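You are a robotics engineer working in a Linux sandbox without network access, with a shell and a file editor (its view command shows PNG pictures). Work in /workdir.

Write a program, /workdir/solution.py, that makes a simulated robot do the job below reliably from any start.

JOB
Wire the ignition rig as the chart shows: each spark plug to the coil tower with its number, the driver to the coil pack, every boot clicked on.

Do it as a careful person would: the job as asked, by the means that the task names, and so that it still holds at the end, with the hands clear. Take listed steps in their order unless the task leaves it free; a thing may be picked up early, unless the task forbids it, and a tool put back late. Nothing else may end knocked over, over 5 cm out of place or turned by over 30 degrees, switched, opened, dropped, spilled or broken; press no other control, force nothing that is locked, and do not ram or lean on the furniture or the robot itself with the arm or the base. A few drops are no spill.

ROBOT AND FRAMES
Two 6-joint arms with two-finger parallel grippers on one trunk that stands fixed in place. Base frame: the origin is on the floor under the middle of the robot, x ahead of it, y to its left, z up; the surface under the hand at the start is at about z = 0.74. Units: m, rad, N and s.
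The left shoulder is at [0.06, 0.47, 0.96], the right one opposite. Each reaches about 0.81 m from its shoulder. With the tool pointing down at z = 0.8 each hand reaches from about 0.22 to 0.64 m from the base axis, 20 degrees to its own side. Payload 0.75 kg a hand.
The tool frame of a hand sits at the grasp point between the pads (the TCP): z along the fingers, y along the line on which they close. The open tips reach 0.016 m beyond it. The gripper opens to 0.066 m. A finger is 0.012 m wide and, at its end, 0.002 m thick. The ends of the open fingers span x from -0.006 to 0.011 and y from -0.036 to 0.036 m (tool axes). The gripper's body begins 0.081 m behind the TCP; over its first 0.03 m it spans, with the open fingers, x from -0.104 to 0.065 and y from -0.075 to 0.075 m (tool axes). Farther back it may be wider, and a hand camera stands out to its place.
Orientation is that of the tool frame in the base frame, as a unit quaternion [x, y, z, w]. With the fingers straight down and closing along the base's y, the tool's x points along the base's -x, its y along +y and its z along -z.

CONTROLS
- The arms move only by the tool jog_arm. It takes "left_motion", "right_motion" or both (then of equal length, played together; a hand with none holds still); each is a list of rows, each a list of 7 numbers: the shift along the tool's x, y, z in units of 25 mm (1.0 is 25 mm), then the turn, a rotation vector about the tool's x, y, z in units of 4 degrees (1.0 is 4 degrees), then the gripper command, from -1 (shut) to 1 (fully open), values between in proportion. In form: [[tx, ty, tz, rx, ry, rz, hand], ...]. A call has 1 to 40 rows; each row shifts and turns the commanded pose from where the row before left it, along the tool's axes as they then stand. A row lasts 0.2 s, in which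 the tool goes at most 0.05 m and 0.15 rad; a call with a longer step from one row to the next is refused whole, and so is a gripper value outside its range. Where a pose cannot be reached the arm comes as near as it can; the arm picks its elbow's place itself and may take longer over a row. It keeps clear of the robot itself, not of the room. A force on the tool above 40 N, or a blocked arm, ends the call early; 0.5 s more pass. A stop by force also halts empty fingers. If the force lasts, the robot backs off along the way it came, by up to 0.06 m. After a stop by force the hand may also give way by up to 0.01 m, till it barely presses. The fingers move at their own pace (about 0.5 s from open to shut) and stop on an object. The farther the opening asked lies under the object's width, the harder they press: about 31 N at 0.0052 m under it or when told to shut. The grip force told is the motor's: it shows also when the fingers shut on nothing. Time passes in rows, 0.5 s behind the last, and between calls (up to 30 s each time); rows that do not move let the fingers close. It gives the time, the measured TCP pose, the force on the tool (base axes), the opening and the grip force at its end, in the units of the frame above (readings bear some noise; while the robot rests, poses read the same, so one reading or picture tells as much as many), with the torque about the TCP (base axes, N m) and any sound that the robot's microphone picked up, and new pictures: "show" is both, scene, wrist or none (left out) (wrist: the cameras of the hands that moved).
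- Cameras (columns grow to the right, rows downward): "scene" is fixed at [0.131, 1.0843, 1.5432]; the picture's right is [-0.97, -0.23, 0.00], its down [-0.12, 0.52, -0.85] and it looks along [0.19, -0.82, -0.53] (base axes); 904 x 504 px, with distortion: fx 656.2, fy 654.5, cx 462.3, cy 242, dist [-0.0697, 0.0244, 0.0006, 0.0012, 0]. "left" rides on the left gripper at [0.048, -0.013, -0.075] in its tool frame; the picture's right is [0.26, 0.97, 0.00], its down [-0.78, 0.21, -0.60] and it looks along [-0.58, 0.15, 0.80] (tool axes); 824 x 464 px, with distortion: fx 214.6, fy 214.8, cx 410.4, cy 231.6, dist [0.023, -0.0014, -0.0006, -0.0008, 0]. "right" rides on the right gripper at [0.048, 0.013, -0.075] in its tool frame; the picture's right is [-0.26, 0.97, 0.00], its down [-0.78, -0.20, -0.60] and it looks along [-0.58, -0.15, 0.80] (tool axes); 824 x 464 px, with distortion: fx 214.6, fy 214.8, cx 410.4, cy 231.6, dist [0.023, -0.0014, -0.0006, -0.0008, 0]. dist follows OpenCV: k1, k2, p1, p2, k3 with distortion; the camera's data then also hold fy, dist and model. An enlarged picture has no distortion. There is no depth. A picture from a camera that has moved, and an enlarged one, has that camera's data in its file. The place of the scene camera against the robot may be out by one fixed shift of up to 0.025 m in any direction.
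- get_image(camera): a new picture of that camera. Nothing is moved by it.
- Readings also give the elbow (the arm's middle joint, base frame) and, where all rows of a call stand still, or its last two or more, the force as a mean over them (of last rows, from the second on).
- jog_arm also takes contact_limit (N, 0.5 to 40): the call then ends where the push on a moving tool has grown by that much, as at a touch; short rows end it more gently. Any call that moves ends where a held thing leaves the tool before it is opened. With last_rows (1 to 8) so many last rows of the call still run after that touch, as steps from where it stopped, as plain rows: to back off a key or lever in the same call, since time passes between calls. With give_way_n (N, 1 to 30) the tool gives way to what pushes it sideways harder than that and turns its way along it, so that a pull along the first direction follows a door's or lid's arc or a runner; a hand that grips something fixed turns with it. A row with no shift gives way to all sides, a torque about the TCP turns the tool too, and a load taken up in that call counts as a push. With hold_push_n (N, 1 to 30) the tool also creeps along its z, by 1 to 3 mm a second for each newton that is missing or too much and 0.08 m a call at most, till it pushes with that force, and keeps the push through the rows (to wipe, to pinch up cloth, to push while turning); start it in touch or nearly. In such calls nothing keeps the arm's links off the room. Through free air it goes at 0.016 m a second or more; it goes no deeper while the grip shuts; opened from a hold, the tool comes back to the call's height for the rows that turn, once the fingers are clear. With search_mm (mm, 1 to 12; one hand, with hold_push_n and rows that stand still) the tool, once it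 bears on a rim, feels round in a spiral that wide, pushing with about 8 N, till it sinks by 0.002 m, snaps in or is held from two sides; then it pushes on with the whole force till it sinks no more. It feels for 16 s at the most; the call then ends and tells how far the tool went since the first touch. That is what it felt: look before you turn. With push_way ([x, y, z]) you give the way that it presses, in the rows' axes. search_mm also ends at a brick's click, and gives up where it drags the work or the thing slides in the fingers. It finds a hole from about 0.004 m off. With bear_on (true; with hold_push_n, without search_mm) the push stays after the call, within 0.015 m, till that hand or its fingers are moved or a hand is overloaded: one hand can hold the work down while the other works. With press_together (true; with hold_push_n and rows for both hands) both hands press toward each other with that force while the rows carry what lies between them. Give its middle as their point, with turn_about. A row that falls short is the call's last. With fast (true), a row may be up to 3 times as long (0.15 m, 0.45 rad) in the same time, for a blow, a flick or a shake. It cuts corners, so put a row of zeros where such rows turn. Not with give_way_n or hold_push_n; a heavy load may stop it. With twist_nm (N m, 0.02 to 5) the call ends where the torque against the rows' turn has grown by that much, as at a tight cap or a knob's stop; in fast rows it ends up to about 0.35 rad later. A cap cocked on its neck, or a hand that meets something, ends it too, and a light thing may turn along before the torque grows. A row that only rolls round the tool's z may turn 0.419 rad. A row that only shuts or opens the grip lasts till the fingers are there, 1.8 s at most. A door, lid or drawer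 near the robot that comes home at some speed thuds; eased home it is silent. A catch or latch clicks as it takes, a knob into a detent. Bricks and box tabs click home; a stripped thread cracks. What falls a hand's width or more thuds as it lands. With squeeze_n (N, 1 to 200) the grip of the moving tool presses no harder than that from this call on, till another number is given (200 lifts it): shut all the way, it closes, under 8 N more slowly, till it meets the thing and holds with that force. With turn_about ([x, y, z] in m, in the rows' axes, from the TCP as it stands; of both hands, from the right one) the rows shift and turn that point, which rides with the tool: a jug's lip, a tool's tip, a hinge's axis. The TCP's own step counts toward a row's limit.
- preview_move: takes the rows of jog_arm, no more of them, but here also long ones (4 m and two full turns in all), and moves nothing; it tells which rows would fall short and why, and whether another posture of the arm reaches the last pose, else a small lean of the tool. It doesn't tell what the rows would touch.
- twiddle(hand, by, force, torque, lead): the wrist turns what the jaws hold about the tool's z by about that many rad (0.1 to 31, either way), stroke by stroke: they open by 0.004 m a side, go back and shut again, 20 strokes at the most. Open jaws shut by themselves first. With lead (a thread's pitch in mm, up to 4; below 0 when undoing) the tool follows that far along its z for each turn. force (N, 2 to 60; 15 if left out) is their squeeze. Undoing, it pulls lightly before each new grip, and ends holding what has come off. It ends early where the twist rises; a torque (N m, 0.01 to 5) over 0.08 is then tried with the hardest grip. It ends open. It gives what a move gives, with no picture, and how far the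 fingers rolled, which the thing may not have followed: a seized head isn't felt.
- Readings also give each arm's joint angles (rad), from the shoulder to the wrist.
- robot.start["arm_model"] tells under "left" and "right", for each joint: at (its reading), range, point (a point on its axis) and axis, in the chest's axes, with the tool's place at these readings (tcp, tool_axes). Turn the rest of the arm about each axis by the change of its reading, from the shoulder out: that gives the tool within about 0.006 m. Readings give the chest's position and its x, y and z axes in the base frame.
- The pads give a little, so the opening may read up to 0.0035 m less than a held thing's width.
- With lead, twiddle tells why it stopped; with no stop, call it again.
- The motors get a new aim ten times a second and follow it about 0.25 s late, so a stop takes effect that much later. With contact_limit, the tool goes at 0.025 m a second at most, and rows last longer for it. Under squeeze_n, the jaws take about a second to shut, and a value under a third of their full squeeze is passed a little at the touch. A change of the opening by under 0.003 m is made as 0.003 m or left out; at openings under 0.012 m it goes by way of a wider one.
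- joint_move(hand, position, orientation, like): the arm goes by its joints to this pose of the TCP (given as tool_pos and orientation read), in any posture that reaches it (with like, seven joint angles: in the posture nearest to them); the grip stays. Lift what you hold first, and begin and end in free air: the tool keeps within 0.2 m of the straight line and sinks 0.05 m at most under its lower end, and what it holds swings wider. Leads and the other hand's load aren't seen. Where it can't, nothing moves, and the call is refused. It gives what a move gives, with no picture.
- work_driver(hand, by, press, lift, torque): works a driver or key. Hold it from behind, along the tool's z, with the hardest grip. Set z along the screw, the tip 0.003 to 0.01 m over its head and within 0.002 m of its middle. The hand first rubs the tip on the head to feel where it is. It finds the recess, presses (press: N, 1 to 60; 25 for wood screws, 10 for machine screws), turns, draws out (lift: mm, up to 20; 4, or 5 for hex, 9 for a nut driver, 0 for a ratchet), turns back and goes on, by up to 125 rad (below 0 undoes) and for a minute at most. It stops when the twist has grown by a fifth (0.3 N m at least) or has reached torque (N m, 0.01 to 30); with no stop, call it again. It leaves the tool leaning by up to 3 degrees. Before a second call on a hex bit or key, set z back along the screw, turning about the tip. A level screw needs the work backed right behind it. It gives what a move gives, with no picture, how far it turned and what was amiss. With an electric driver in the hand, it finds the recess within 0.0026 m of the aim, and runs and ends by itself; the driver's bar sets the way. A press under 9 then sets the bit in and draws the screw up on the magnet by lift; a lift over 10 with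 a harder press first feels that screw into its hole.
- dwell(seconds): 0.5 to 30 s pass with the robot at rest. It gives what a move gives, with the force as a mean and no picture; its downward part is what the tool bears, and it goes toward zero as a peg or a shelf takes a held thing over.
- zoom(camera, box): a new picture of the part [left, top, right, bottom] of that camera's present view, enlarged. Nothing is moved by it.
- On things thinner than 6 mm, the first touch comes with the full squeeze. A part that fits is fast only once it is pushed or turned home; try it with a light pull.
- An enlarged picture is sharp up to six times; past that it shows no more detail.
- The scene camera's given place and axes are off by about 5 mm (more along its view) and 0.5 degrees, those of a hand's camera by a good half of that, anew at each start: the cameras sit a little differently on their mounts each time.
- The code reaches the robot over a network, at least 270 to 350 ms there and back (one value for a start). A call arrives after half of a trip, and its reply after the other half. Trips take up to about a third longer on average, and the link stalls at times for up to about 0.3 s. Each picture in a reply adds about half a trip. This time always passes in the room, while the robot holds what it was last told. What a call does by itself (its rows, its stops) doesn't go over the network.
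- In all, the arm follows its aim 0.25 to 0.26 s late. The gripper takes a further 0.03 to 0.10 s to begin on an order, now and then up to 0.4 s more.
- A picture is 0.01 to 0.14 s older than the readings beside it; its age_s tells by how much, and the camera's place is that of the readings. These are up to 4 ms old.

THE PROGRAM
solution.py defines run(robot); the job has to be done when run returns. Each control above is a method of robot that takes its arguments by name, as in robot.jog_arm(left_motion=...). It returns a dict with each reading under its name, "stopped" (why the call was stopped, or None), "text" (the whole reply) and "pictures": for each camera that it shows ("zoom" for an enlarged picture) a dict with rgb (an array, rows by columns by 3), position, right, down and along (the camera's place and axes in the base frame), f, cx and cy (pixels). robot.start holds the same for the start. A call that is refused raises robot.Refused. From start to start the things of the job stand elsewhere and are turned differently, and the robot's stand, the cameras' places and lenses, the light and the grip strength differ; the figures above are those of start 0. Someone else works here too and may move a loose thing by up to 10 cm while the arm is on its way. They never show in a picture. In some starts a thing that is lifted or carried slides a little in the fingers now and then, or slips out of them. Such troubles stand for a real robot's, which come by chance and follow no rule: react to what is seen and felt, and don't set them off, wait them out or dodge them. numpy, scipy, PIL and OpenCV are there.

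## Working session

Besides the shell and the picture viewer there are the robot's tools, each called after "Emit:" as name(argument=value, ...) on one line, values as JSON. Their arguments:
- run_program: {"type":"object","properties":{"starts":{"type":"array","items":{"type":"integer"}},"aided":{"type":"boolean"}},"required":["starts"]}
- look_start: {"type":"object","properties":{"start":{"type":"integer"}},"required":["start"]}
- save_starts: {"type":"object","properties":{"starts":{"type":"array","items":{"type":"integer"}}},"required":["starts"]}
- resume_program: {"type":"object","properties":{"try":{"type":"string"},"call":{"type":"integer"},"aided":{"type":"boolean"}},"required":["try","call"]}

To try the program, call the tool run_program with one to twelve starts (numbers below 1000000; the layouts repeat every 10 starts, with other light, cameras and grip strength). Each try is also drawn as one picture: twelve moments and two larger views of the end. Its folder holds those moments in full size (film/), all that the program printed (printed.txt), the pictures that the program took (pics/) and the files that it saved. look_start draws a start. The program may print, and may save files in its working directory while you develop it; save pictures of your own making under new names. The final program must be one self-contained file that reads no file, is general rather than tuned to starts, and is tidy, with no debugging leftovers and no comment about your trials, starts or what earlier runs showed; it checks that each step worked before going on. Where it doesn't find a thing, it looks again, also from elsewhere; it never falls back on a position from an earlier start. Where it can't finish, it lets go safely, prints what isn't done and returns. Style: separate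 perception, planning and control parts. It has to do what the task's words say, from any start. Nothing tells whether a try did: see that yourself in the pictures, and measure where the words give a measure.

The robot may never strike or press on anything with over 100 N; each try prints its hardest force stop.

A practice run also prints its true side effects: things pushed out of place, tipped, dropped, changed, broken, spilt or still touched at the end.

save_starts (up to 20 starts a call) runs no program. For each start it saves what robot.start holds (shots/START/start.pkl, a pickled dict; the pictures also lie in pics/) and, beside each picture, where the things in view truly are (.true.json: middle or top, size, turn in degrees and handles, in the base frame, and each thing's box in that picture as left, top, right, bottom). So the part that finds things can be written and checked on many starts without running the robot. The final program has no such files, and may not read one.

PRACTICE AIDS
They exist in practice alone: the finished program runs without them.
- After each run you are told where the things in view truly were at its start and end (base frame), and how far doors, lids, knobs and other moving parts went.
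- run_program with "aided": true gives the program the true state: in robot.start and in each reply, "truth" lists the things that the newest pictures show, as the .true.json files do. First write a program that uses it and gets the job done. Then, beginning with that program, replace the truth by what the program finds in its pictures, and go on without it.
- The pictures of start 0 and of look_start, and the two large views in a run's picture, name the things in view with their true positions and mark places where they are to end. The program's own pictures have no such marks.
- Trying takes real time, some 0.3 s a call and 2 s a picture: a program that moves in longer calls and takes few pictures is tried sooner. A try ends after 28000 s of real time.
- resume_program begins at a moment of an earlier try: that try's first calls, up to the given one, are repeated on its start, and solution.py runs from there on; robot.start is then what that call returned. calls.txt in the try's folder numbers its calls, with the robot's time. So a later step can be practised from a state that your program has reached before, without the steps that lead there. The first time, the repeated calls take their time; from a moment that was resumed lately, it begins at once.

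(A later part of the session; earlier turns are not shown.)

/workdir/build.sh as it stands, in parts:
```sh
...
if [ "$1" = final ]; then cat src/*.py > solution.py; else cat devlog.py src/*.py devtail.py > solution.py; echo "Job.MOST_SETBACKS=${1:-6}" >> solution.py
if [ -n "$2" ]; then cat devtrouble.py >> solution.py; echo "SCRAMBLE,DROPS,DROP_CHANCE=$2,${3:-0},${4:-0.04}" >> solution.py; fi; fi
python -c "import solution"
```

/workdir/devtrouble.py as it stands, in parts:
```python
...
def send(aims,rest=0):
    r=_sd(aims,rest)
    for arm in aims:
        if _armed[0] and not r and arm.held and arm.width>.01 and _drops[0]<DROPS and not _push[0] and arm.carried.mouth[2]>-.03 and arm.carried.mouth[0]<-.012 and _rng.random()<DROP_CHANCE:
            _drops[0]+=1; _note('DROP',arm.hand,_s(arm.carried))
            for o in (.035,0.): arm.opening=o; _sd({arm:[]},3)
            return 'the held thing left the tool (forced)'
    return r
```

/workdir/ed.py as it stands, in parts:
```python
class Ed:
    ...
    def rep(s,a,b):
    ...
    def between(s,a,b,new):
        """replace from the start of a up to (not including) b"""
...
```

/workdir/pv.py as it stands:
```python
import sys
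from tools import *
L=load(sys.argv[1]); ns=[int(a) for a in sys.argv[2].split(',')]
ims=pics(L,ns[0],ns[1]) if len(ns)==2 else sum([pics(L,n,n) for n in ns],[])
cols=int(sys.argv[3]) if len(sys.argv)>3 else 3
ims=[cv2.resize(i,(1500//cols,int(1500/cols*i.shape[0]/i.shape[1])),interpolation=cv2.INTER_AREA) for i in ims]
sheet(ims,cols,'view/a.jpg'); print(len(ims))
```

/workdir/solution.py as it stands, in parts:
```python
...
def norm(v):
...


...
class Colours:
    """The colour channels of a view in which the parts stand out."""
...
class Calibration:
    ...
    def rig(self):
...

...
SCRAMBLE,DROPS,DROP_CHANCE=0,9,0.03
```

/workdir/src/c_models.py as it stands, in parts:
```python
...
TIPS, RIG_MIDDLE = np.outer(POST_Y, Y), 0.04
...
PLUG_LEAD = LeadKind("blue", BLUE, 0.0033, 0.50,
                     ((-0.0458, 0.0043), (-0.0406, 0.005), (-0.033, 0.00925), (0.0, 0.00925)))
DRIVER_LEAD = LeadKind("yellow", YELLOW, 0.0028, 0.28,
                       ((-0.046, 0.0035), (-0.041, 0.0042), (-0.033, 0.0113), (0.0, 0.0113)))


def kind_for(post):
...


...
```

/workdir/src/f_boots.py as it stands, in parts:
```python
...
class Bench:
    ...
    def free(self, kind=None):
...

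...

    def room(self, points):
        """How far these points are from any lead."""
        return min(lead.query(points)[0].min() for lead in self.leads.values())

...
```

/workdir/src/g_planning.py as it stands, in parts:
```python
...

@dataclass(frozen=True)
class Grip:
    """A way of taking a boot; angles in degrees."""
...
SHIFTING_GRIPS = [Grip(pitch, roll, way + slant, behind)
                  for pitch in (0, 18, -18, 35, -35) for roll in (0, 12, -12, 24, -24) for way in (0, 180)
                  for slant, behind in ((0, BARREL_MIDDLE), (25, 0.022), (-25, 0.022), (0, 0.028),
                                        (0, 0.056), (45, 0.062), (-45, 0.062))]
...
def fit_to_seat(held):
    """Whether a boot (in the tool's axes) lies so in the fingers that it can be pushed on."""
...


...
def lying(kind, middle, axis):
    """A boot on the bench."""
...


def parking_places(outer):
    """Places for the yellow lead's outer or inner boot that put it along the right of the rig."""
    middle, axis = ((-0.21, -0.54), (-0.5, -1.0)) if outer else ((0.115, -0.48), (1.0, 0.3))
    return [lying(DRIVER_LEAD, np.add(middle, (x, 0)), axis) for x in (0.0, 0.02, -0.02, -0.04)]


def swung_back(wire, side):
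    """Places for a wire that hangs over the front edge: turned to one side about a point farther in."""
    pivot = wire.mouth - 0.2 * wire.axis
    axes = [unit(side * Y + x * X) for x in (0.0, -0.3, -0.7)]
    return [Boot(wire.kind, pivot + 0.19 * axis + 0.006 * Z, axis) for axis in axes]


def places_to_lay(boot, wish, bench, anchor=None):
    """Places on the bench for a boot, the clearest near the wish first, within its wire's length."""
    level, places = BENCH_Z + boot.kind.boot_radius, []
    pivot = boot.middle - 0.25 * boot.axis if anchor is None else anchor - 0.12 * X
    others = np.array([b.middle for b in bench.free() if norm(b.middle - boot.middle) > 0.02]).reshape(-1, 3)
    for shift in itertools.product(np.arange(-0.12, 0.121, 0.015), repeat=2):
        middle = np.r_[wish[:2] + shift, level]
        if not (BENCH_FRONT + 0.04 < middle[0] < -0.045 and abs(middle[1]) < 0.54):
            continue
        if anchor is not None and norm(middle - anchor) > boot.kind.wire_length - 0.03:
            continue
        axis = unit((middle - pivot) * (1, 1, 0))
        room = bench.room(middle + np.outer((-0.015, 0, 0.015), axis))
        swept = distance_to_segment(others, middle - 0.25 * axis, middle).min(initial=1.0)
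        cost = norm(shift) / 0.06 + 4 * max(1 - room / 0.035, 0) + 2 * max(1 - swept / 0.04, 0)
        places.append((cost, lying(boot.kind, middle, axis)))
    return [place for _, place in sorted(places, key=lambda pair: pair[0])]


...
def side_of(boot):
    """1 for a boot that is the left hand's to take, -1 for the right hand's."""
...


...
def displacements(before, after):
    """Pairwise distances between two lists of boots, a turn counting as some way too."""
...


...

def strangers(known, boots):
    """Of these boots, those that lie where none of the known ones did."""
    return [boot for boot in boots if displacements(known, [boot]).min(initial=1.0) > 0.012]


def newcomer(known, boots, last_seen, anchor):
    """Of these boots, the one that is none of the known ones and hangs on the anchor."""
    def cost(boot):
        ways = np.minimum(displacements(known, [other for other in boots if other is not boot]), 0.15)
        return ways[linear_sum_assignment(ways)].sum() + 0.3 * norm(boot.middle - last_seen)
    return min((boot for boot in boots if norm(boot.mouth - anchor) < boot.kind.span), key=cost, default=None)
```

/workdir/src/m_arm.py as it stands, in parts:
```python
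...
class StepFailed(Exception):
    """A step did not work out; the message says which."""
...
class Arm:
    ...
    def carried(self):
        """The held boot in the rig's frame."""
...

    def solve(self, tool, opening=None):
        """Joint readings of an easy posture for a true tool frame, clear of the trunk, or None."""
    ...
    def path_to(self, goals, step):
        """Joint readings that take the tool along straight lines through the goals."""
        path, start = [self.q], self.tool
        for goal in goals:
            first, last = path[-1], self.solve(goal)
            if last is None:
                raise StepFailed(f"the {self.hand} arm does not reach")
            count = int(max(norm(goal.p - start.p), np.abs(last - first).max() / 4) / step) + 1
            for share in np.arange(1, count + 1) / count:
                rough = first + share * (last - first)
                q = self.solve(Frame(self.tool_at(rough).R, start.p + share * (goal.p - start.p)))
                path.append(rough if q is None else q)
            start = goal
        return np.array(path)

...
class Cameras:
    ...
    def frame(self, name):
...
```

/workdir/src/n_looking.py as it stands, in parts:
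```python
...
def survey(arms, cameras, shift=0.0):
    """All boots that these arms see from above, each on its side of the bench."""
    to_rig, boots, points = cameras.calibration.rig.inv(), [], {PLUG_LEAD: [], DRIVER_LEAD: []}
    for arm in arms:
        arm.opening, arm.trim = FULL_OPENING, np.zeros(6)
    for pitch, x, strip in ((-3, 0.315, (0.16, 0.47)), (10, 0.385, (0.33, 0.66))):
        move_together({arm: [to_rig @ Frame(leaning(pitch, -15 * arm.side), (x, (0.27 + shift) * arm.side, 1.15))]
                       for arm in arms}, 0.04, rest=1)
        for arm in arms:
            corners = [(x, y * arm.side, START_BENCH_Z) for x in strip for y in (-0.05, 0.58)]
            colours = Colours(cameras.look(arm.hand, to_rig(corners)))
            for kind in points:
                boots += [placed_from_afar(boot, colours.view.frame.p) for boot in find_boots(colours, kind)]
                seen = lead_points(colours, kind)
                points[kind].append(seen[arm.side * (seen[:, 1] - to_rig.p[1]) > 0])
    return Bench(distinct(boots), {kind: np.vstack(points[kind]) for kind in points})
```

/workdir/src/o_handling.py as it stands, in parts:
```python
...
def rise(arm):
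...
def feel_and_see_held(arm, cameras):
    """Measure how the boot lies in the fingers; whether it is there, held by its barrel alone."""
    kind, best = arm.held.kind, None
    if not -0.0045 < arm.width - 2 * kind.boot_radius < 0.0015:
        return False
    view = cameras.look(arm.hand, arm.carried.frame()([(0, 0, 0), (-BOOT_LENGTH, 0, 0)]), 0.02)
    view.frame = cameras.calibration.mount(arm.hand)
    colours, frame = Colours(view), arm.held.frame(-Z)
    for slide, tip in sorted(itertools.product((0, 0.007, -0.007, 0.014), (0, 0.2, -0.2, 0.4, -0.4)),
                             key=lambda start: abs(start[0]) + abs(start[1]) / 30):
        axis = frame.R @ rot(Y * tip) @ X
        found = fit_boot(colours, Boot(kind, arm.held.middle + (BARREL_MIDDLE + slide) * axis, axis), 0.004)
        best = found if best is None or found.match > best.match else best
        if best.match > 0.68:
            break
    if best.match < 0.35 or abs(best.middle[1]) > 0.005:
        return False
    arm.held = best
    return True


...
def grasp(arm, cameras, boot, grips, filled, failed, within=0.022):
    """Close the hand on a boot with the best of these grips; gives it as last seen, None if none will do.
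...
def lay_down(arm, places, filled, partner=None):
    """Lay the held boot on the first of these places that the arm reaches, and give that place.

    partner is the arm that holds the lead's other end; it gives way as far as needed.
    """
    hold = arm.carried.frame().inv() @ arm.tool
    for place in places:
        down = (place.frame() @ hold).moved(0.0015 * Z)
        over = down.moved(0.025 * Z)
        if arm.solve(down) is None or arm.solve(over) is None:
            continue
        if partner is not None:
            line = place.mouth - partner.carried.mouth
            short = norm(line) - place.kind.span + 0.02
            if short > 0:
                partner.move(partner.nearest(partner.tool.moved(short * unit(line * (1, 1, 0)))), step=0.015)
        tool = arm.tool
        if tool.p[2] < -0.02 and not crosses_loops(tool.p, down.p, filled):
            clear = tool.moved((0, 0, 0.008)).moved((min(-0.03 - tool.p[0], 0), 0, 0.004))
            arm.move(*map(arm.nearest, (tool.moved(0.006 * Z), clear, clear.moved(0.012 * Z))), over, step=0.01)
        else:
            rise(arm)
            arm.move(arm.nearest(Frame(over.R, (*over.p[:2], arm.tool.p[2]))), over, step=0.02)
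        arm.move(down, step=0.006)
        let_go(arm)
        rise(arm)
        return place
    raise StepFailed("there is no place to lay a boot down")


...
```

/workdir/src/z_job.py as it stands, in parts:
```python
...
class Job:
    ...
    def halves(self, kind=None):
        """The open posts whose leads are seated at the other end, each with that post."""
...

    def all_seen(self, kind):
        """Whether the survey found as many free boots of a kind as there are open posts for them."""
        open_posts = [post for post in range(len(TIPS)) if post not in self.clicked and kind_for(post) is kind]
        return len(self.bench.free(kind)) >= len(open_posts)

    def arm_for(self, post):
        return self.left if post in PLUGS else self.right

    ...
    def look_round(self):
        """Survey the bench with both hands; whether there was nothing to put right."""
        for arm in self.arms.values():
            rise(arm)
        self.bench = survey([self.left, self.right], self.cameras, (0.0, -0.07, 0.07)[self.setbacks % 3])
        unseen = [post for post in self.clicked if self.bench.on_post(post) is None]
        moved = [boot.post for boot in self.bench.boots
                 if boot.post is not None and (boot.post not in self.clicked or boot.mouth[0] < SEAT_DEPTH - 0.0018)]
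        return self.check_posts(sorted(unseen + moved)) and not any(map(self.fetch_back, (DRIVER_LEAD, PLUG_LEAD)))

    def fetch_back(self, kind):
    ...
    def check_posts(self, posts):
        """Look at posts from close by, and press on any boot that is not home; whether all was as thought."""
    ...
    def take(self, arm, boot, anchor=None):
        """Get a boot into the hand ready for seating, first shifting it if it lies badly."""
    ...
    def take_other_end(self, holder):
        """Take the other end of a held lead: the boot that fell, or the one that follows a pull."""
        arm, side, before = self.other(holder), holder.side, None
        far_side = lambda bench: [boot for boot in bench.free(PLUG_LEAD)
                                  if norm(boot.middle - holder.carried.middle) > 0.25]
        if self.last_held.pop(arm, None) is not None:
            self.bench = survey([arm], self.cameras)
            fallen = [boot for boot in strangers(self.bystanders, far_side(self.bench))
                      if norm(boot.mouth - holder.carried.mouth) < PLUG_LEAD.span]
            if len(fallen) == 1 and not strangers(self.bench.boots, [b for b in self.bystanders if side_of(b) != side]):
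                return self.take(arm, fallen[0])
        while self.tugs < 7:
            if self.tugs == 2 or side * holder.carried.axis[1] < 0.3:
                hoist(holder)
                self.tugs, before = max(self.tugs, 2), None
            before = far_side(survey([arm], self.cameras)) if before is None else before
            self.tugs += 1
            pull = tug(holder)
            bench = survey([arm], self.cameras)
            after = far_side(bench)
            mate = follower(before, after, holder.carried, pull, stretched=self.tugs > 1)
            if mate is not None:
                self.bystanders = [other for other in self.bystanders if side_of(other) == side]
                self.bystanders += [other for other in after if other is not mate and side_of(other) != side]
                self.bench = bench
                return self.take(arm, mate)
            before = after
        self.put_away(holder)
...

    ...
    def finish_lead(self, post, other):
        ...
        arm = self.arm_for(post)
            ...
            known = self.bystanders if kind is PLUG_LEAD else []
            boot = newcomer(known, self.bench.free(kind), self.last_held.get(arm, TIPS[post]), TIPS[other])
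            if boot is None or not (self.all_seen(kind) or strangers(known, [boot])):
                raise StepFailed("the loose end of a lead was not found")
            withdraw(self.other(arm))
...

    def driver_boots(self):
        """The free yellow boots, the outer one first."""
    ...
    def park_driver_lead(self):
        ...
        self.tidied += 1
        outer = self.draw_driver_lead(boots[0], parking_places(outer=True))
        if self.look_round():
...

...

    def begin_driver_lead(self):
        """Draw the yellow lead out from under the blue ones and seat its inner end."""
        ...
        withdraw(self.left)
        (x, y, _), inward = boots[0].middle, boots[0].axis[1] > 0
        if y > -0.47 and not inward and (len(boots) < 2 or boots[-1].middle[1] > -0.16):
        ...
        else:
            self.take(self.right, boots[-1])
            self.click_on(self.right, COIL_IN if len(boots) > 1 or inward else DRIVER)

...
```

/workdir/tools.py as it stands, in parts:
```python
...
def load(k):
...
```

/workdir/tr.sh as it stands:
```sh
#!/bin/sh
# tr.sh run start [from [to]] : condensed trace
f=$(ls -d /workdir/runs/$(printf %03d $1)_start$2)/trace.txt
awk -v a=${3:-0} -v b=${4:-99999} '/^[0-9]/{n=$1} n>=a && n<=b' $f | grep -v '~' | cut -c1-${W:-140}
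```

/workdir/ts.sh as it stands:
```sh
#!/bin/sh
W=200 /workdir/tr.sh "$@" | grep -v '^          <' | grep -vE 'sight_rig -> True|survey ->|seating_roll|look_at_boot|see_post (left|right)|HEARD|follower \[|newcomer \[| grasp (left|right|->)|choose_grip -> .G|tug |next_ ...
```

View /workdir/view/a.jpg

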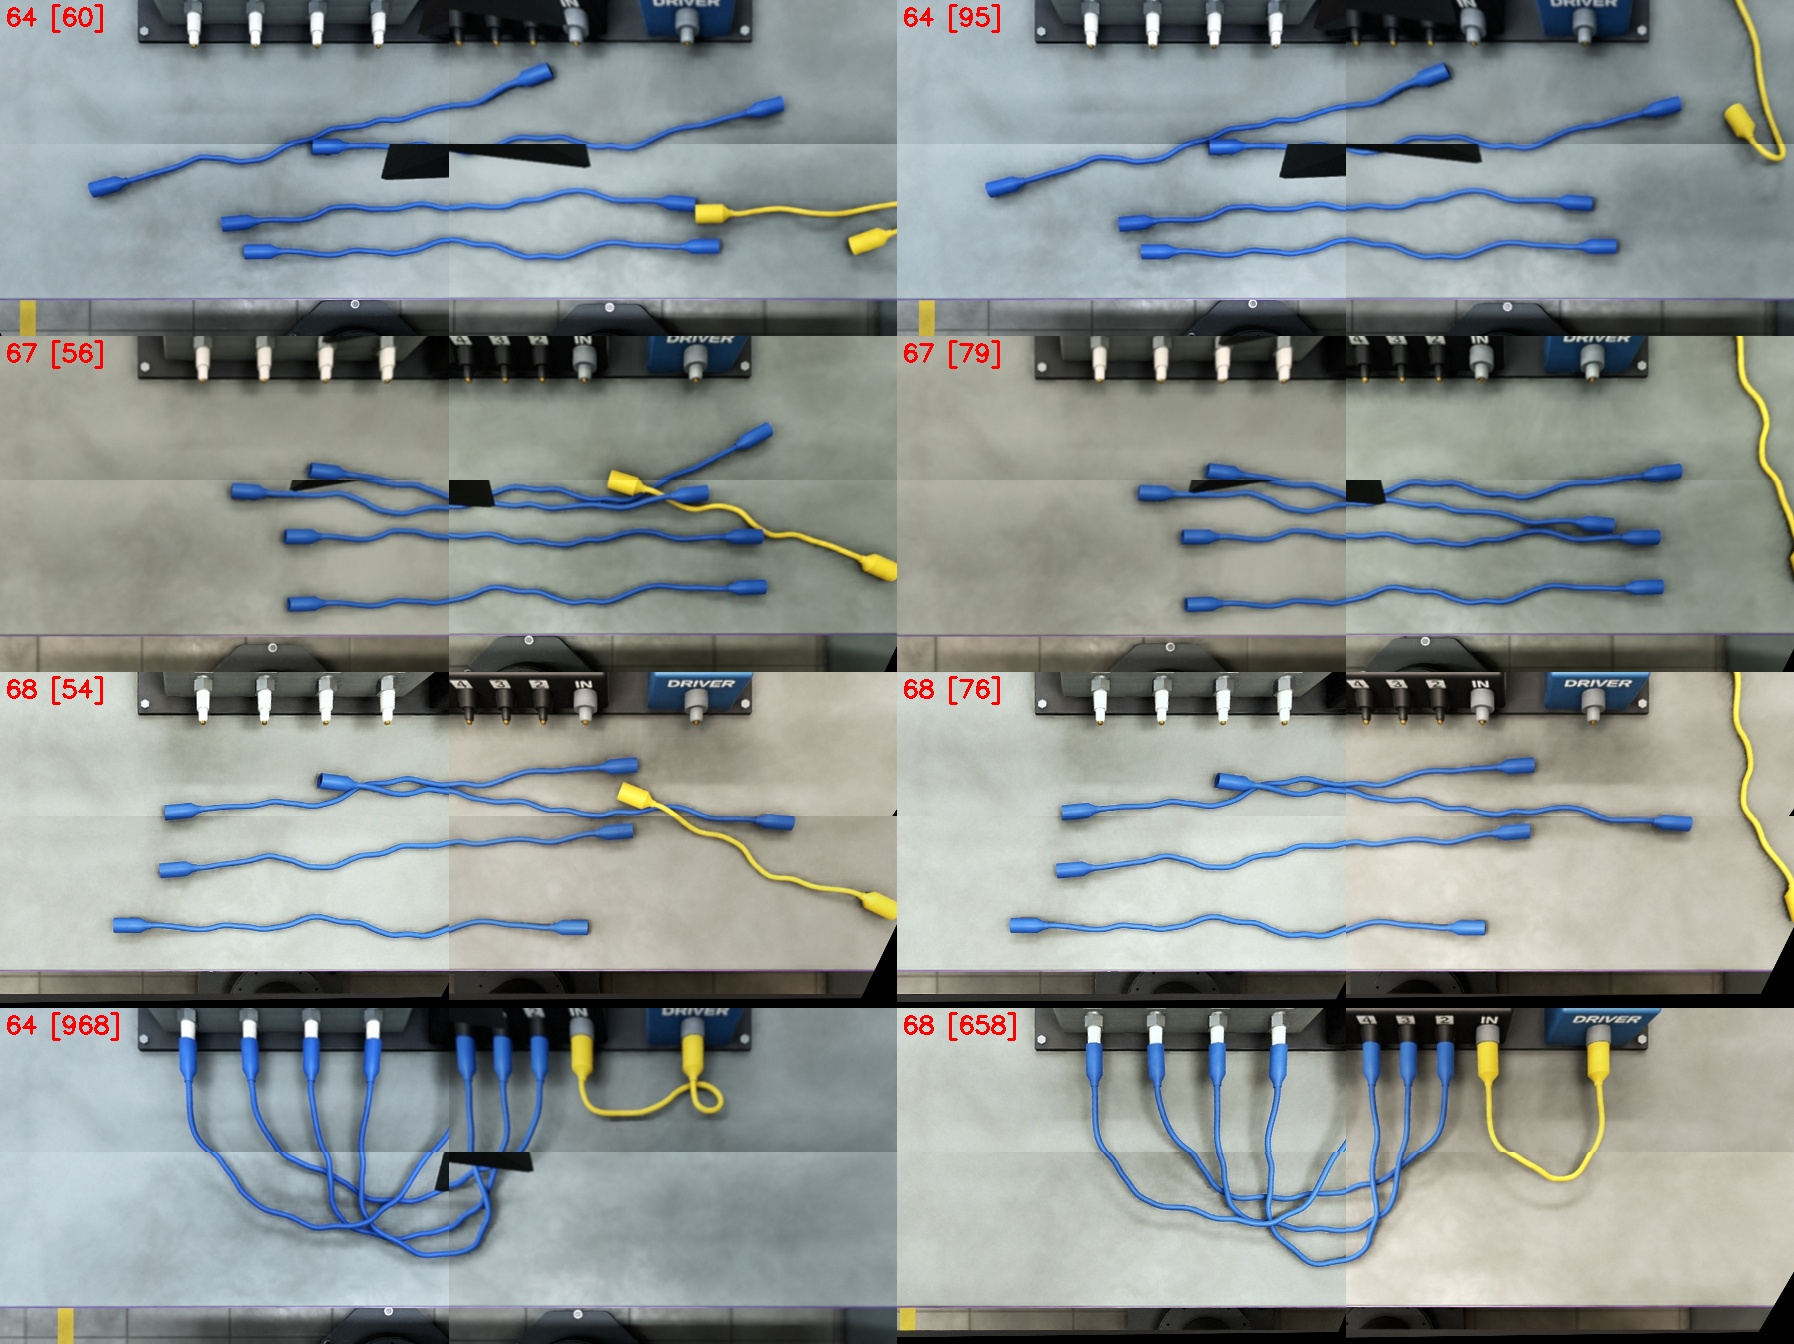

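```bash
cd /workdir && ./tr.sh 17 64 37 58 | grep -v '^    *<' | cut -c1-120; python - <<'E'
from tools import *
L=load('17:64')
for n in range(50,59):
    r=L[n][3]
    if 'right_joint angles' in r: print(n,L[n][1],np.round(r['right_joint angles'],2))
print(L[0][3]['arm_model']['right'] if 0 else '')
E
./tr.sh 17 64 378 409 | sed -E 's/\.[0-9]?([] ])/\1/g; s/ +/ /g' | grep -E '^ <|survey|hoist|DROP' | cut -c1-80; ./tr.sh 17 64 359 359 | sed -E 's/\.[0-9]?([] ])/\1/g; s/ +/ /g' | grep -E '^ <b'; ./tr.sh 17 64 450 488 | sed -E 's/\.[0-9]?([] ])/\1/g; s/ +/ /g' | grep -E '^ <|survey|hoist|DROP' | cut -c1-80; ./ts.sh 14 37 | grep -B4 -A4 slipped; cat src/b_kinematics.py | sed -n 1,70p; python pv.py 17:63 477,496 4
```

```text
37   survey -> 
37   check_posts []
37   draw_driver_lead <y [   7.7 -293.2  -38.7] [  7 -57   0] 0.83> [<y [-217.4 -554.8  -38.7] [-26 -51   0] 1.00> <y [-
37    grasp right <y [   7.7 -293.2  -38.7] [  7 -57   0] 0.83> .. []
37     choose_grip -> [G(18,24,0,28,0) 1.4888]
39     look_at_boot -> [<y [   6.8 -293.2  -39.8] [  4 -57   2] 0.96> ]
39     choose_grip -> [G(0,24,0,34,0) 1.2900]
43     look_at_boot -> [<y [   6.4 -292.9  -40.5] [  4 -57   1] 0.84> ]
47    grasp -> <y [   6.4 -292.9  -40.5] [  4 -57   1] 0.84>
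47    lay_down right [<y [-217.4 -554.8  -38.7] [-26 -51   0] 1.00> <y [-197.4 -554.8  -38.7] [-26 -51   0] 1.00> <y [-2
58    lay_down -> <y [-197.4 -554.8  -38.7] [-26 -51   0] 1.00>
50 jog_arm [ 0.25  0.22  0.    2.46 -1.34  0.34 -1.95]
51 jog_arm [ 0.11  0.17  0.    2.54 -1.37  0.28 -2.84]
52 jog_arm [ 0.11  0.28  0.    2.54 -1.79  0.3  -2.4 ]
53 joint_move [ 0.11  0.28  0.    2.54 -1.78  0.3  -2.41]
54 jog_arm [ 0.11  0.28  0.    2.54 -1.81  0.3  -2.39]
55 jog_arm [ 0.18  0.06  0.    2.58 -1.2   0.39 -1.24]
56 jog_arm [ 0.19 -0.05  0.    2.56 -0.91  0.46  0.67]
57 jog_arm [ 0.15 -0.15  0.    2.52 -0.61  0.54  2.53]
58 jog_arm [ 0.14 -0.16  0.    2.52 -0.59  0.55  2.67]

378 survey -> 
 <b [ 15 101 0 ] [57 -1 1] 0.72> 3
 <b [ 17 -41 0 ] [57 -4 3] 0.98> 5
 <b [-126 -269 -40] [ 6 -57 0] 0.82> None
 <b [-173 -308 -40] [ -2 -57 0] 0.83> None
 <b [ -85 -309 -40] [-13 -56 0] 0.87> None
 <y [ 127 -475 -38] [55 17 0] 0.84> None
 <y [ -56 -482 -38] [48 31 0] 0.87> None
383 survey -> 
 <b [ 14 101 0 ] [57 2 -1] 0.74> 3
 <b [ 17 -41 0 ] [57 -4 3] 0.98> 5
 <b [-127 -269 -40] [ 5 -57 0] 0.83> None
 <b [ -71 -289 -40] [ 3 -57 0] 0.80> None
 <b [-174 -308 -40] [ -1 -57 0] 0.82> None
 <y [ 127 -474 -38] [54 18 0] 0.86> None
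 <y [ -56 -481 -38] [48 31 0] 0.85> None
395 DROP left <b [-207 259 63] [-39 42 1] 0.63>
409 survey -> 
 <b [-92 312 -40] [15 55 0] 0.97> None
 <b [-186 286 -40] [-15 55 0] 0.94> None
 <b [-210 282 -40] [-6 57 0] 0.96> None
 <b [14 99 0 ] [57 -2 3] 0.87> 3
 <b [ 16 -42 0 ] [57 2 4] 0.99> 5
409 hoist right
 <b [-106 319 -40] [ 6 57 0] 0.95> None
 <b [-199 282 -40] [-1 57 0] 0.96> None
 <b [-189 202 -40] [-39 42 0] 0.92> None
 <b [14 99 0 ] [57 -2 2] 0.88> 3
 <b [ 17 -41 0 ] [57 -4 3] 0.99> 5
 <b [-126 -270 -40] [ 6 -57 0] 0.87> None
 <b [ -96 -302 -40] [-29 -49 0] 0.98> None
 <b [-174 -308 -40] [ -3 -57 0] 0.83> None
450 survey -> 
 <b [-60 398 -40] [19 54 0] 0.87> None
 <b [-98 299 -11] [15 55 1] 0.57> None
 <b [-209 283 -40] [-5 57 0] 0.95> None
 <b [14 99 0 ] [57 -3 2] 0.88> 3
 <b [ 16 -42 0 ] [57 2 3] 0.99> 5
 <b [-146 -176 -40] [ 6 -57 0] 0.89> None
455 survey -> 
 <b [-75 382 -40] [14 56 0] 0.86> None
 <b [-92 283 -40] [15 55 0] 0.89> None
 <b [-210 282 -40] [-5 57 0] 0.93> None
 <b [14 99 0 ] [57 -3 2] 0.88> 3
 <b [ 16 -42 0 ] [57 2 2] 0.86> 5
 <b [-152 -200 -40] [ -2 -57 0] 0.80> None
473 DROP left <b [-20 172 -0] [57 0 0] 0.77>
487 survey -> 
 <b [-79 368 -40] [26 51 0] 0.87> None
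 <b [-98 301 -40] [30 49 0] 0.84> None
 <b [-209 283 -40] [-5 57 0] 0.94> None
 <b [14 99 0 ] [57 -3 2] 0.88> 3
 <b [ 16 -42 0 ] [57 3 3] 0.99> 5
 <b [-151 -186 -40] [ 22 -53 0] 0.79> None
487 hoist right
427 follower -> <b [-169 -352 -40] [ 0 -57 0] 0.95>
427 take right <b [-169 -352 -40] [ 0 -57 0] 0.95>
437 carry 0 4
442 held -> True <b [-16. 0 11] [-57 1 5] 0.89> w=0.0178
442 FAILED the boot slipped in the left hand
444 held -> True <b [-16. 0 11] [-57 1 5] 0.89> w=0.0178
444 put_away left
449 lay_down -> <b [-103 329. -40] [-13 56 0] 1.00>
452 begin_plug_lead [[0 4]]


class Kinematics:
    """One arm's six moving joints, from the robot's own arm model."""

    MOVING = [0, 1, 3, 4, 5, 6]

    def __init__(self, model, chest):
        take = lambda key: np.array(model[key], float)[self.MOVING]
        self.at, self.limits = take("at"), take("range")
        self.points, self.axes = chest(take("point")), unit(take("axis") @ chest.R.T)
        axes = Rotation.from_matrix(np.array(model["tool_axes"], float).T).as_matrix()
        self.tool = chest @ Frame(axes, model["tcp"])
        self.upright = self.chain(np.zeros(6))

    def chain(self, q):
        """The tool's frame and each joint's point and axis."""
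        frame, points, axes = Frame(), [], []
        for point, axis, angle in zip(self.points, self.axes, q - self.at):
            points.append(frame(point))
            axes.append(frame.R @ axis)
            turn = rot(axis * angle)
            frame = frame @ Frame(turn, point - turn @ point)
        return frame @ self.tool, np.array(points), np.array(axes)

    def forward(self, q):
        return self.chain(q)[0]

    def jacobian(self, q):
        tool, points, axes = self.chain(q)
        return tool, np.vstack([np.cross(axes, tool.p - points).T, axes.T])

    def inverse(self, goal, q):
        """Joint angles near q that put the tool at goal, or None."""
        for _ in range(40):
            tool, jacobian = self.jacobian(q)
            error = tool.to(goal)
            if norm(error) < 1e-6:
                return q
            step = np.linalg.solve(jacobian.T @ jacobian + 1e-6 * np.eye(6), jacobian.T @ error)
            q = q + step * min(1.0, 0.4 / np.abs(step).max())
        return None

    def usual_posture(self, goal):
        """Joint angles for a tool frame with the elbow up and the wrist bent down, or None."""
        tool, (_, shoulder, elbow, _, wrist, _), axes = self.upright
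        upper, fore, out = elbow - shoulder, wrist - elbow, goal(tool.inv()(wrist)) - shoulder
        a, b, reach = norm(upper), norm(fore), norm(out)
        if not 0.1 < reach < a + b:
            return None
        waist, slope = np.arctan2(out[1], out[0]), np.arctan2(norm(out[:2]), out[2])
        lift = slope - np.arccos((a * a + reach ** 2 - b * b) / (2 * a * reach)) - np.arctan2(upper[0], upper[2])
        bend = slope + np.arccos((b * b + reach ** 2 - a * a) / (2 * b * reach)) - np.arctan2(fore[0], fore[2])
        rest = (rot(Z * waist) @ rot(Y * bend)).T @ goal.R @ tool.R.T
        senses = np.sign(axes @ (Y + Z))
        return senses * [waist, lift, bend - lift, np.arctan2(rest[1, 2], rest[0, 2]),
                         np.arccos(np.clip(rest[2, 2], -1, 1)), np.arctan2(rest[2, 1], -rest[2, 0])]

    def is_easy(self, q):
        """Within the joints' ranges, and with neither elbow nor wrist near straight."""
        margin = np.minimum(q - self.limits[:, 0], self.limits[:, 1] - q).min()
        return margin > 0.04 and q[2] > 0.6 and q[4] > 0.2 and abs(q[3]) < 1.9
7
```

View /workdir/view/a.jpg

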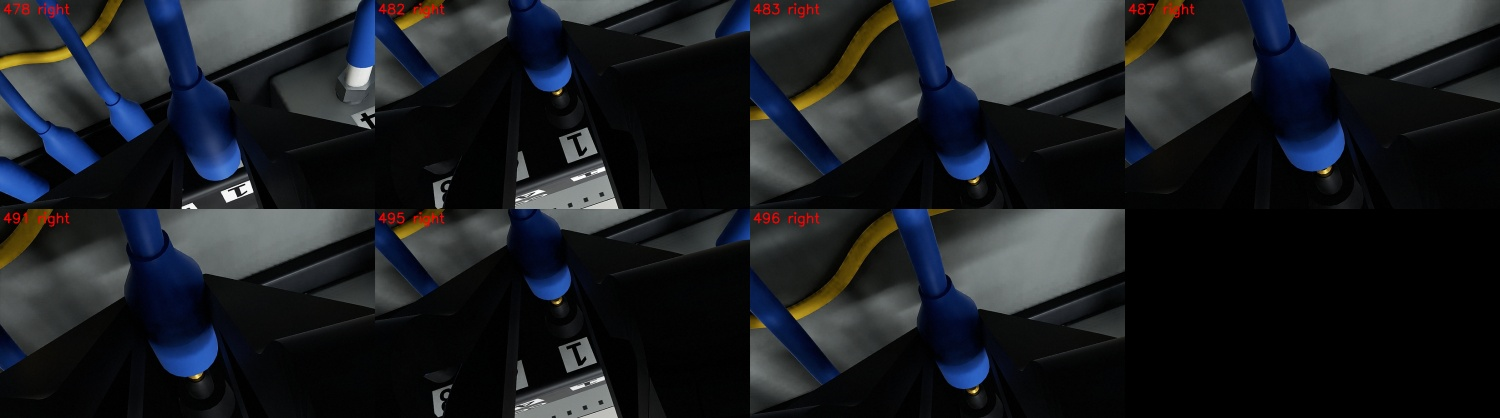

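```bash
cd /workdir && python - <<'E'
from ed import Ed
with Ed('src/m_arm.py') as e:
    e.rep("path.append(rough if q is None else q)","path.append(rough if q is None or np.abs(q - rough).max() > 1.2 else q)")
with Ed('src/o_handling.py') as e:
    e.rep('''    colours, frame = Colours(view), arm.held.frame(-Z)
''','''    colours, frame = Colours(view), arm.held.frame(-Z)
    merit = lambda boot: boot.match - abs(boot.axis[1]) - 0.06 * (not fit_to_seat(boot))
''')
    e.rep('''        best = found if best is None or found.match > best.match else best
        if best.match > 0.68:
''','''        best = max(best or found, found, key=merit)
        if merit(best) > 0.68:
''')
    e.rep('''        if arm.solve(down) is None or arm.solve(over) is None:
            continue
''','''        if not all(without_winding(arm.q, arm.solve(frame)) for frame in (down, over)):
            continue
''')
with Ed('src/g_planning.py') as e:
    e.rep('''@dataclass(frozen=True)
class Grip:''','''def without_winding(start, end):
    """Whether an arm gets from one posture to another without rolling its wrist the long way round."""
    return start is not None and end is not None and abs(end[5] - start[5]) < 3.0


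@dataclass(frozen=True)
class Grip:''')
    e.between('def parking_places','def swung_back','''def parking_places(outer):
    """Places for the yellow lead's outer or inner boot that put it along the right of the rig."""
    middle, axis = ((-0.21, -0.54), (-0.5, -1.0)) if outer else ((0.115, -0.48), (1.0, 0.3))
    return [lying(DRIVER_LEAD, np.add(middle, (x, 0)), np.add(axis, (turn, 0)))
            for x in (0.0, 0.02, -0.02, 0.04, -0.04) for turn in (0.0, 0.5)]


''')
    e.between('def strangers(',None,'''def newcomer(known, boots, last_seen, anchor):
    """Of these boots, the one that is none of the known ones and hangs on the anchor, and whether that is clear."""
    def cost(boot):
        ways = displacements(known, [other for other in boots if other is not boot])
        ways = np.c_[ways, np.full((len(known), len(known)), 0.15)]
        return ways[linear_sum_assignment(ways)].sum() + 0.1 * norm(boot.middle - last_seen)
    order = sorted((boot for boot in boots if norm(boot.mouth - anchor) < boot.kind.span), key=cost)
    if not order:
        return None, False
    new = displacements(known, order[:1]).min(initial=1.0) > 0.012
    return order[0], new and all(cost(rival) > cost(order[0]) + 0.04 for rival in order[1:2])
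''')
with Ed('src/f_boots.py') as e:
    e.rep('''    def room(self, points):''','''    def keep_best(self, kind, count):
        """Two wires side by side may look like a boot: drop what is more than there can be."""
        surplus = sorted(self.free(kind), key=lambda boot: -boot.match)[count:]
        self.boots = [boot for boot in self.boots if boot not in surplus]

    def room(self, points):''')
with Ed('src/z_job.py') as e:
    e.between('    def all_seen(self, kind):','    def arm_for','''    def open_posts(self, kind):
        return [post for post in range(len(TIPS)) if post not in self.clicked and kind_for(post) is kind]

    def all_seen(self, kind):
        return len(self.bench.free(kind)) >= len(self.open_posts(kind))

''')
    e.rep('''        return self.check_posts(sorted(unseen + moved)) and not any(map(self.fetch_back, (DRIVER_LEAD, PLUG_LEAD)))
''','''        for kind in LEAD_KINDS:
            self.bench.keep_best(kind, len(self.open_posts(kind)))
        return self.check_posts(sorted(unseen + moved)) and not any(map(self.fetch_back, LEAD_KINDS))
''')
    e.between('        if self.last_held.pop(arm, None) is not None:','        while self.tugs < 7','''        if arm in self.last_held:
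            self.bench, self.tugs = survey([arm], self.cameras), 0
            known, seen = ([boot for boot in boots if side_of(boot) != side]
                           for boots in (self.bystanders, far_side(self.bench)))
            fallen, clear = newcomer(known, seen, self.last_held.pop(arm), holder.carried.mouth)
            if clear:
                return self.take(arm, fallen)
''')
    e.rep('''            boot = newcomer(known, self.bench.free(kind), self.last_held.get(arm, TIPS[post]), TIPS[other])
            if boot is None or not (self.all_seen(kind) or strangers(known, [boot])):
''','''            boot, clear = newcomer(known, self.bench.free(kind), self.last_held.get(arm, TIPS[post]), TIPS[other])
            if boot is None or not (clear or self.all_seen(kind)):
''')
    e.between('        outer = self.draw_driver_lead(boots[0], parking','    def begin_driver_lead','''        outer = boots[0]
        for _ in range(2):
            if outer.middle[0] > -0.165 or outer.middle[1] > -0.5:
                outer = self.draw_driver_lead(outer, parking_places(outer=True))
        if self.look_round():
            for boot in self.driver_boots()[-1:]:
                if norm(boot.middle - outer.middle) > 0.2:
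                    self.take(self.right, boot)
                    rise(self.right)
                    lay_down(self.right, parking_places(outer=False), self.clicked)
        return True

    def draw_driver_lead(self, boot, best_places=()):
        """Draw the yellow lead to the right by its outer boot; gives where that then lies."""
        if not grasp(self.right, self.cameras, boot, SHIFTING_GRIPS, self.clicked, self.failed_grips, 0.035):
            raise StepFailed("the yellow lead could not be drawn out")
        wish = np.array([np.clip(boot.middle[0], -0.16, -0.07), max(boot.middle[1] - 0.35, -0.53)])
        place = lay_down(self.right, [*best_places, *places_to_lay(boot, wish, self.bench)], self.clicked)
        self.failed_grips = []
        return place

''')
    e.between('        (x, y, _), inward = boots[0].middle','        else:\n            self.take(self.right, boots[-1])','''        inward = boots[0].axis[1] > 0
        if boots[0].middle[1] > -0.47 and not inward and (len(boots) < 2 or boots[-1].middle[1] > -0.16):
            self.draw_driver_lead(boots[0])
''')
with Ed('src/g_planning.py') as e:
    e.rep('''    pivot = boot.middle - 0.25 * boot.axis if anchor is None else anchor - 0.12 * X
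''','''    pivot, tether = boot.middle - 0.25 * boot.axis, boot.kind.wire_length - 0.03
    if anchor is not None:
        pivot, way = anchor - 0.12 * X, wish[:2] - anchor[:2]
        wish = anchor[:2] + way * min(tether / norm(way), 1)
''')
    e.rep("norm(middle - anchor) > boot.kind.wire_length - 0.03:","norm(middle - anchor) > tether:")
with Ed('src/c_models.py') as e:
    e.rep('''(-0.033, 0.0113), (0.0, 0.0113)))
''','''(-0.033, 0.0113), (0.0, 0.0113)))
LEAD_KINDS = DRIVER_LEAD, PLUG_LEAD
''')
with Ed('src/n_looking.py') as e:
    e.rep("{PLUG_LEAD: [], DRIVER_LEAD: []}","{kind: [] for kind in LEAD_KINDS}")
with Ed('devtrouble.py') as e:
    e.rep("_rng.random()<DROP_CHANCE:","_rng.random()<DROP_CHANCE*(12 if _job[0].halves(DRIVER_LEAD) and _job[0].fetched<1 else 2 if _job[0].halves() else 1):")
E
./build.sh 16 3 9 0.02 && tail -1 solution.py
```

```text
SCRAMBLE,DROPS,DROP_CHANCE=3,9,0.02
```

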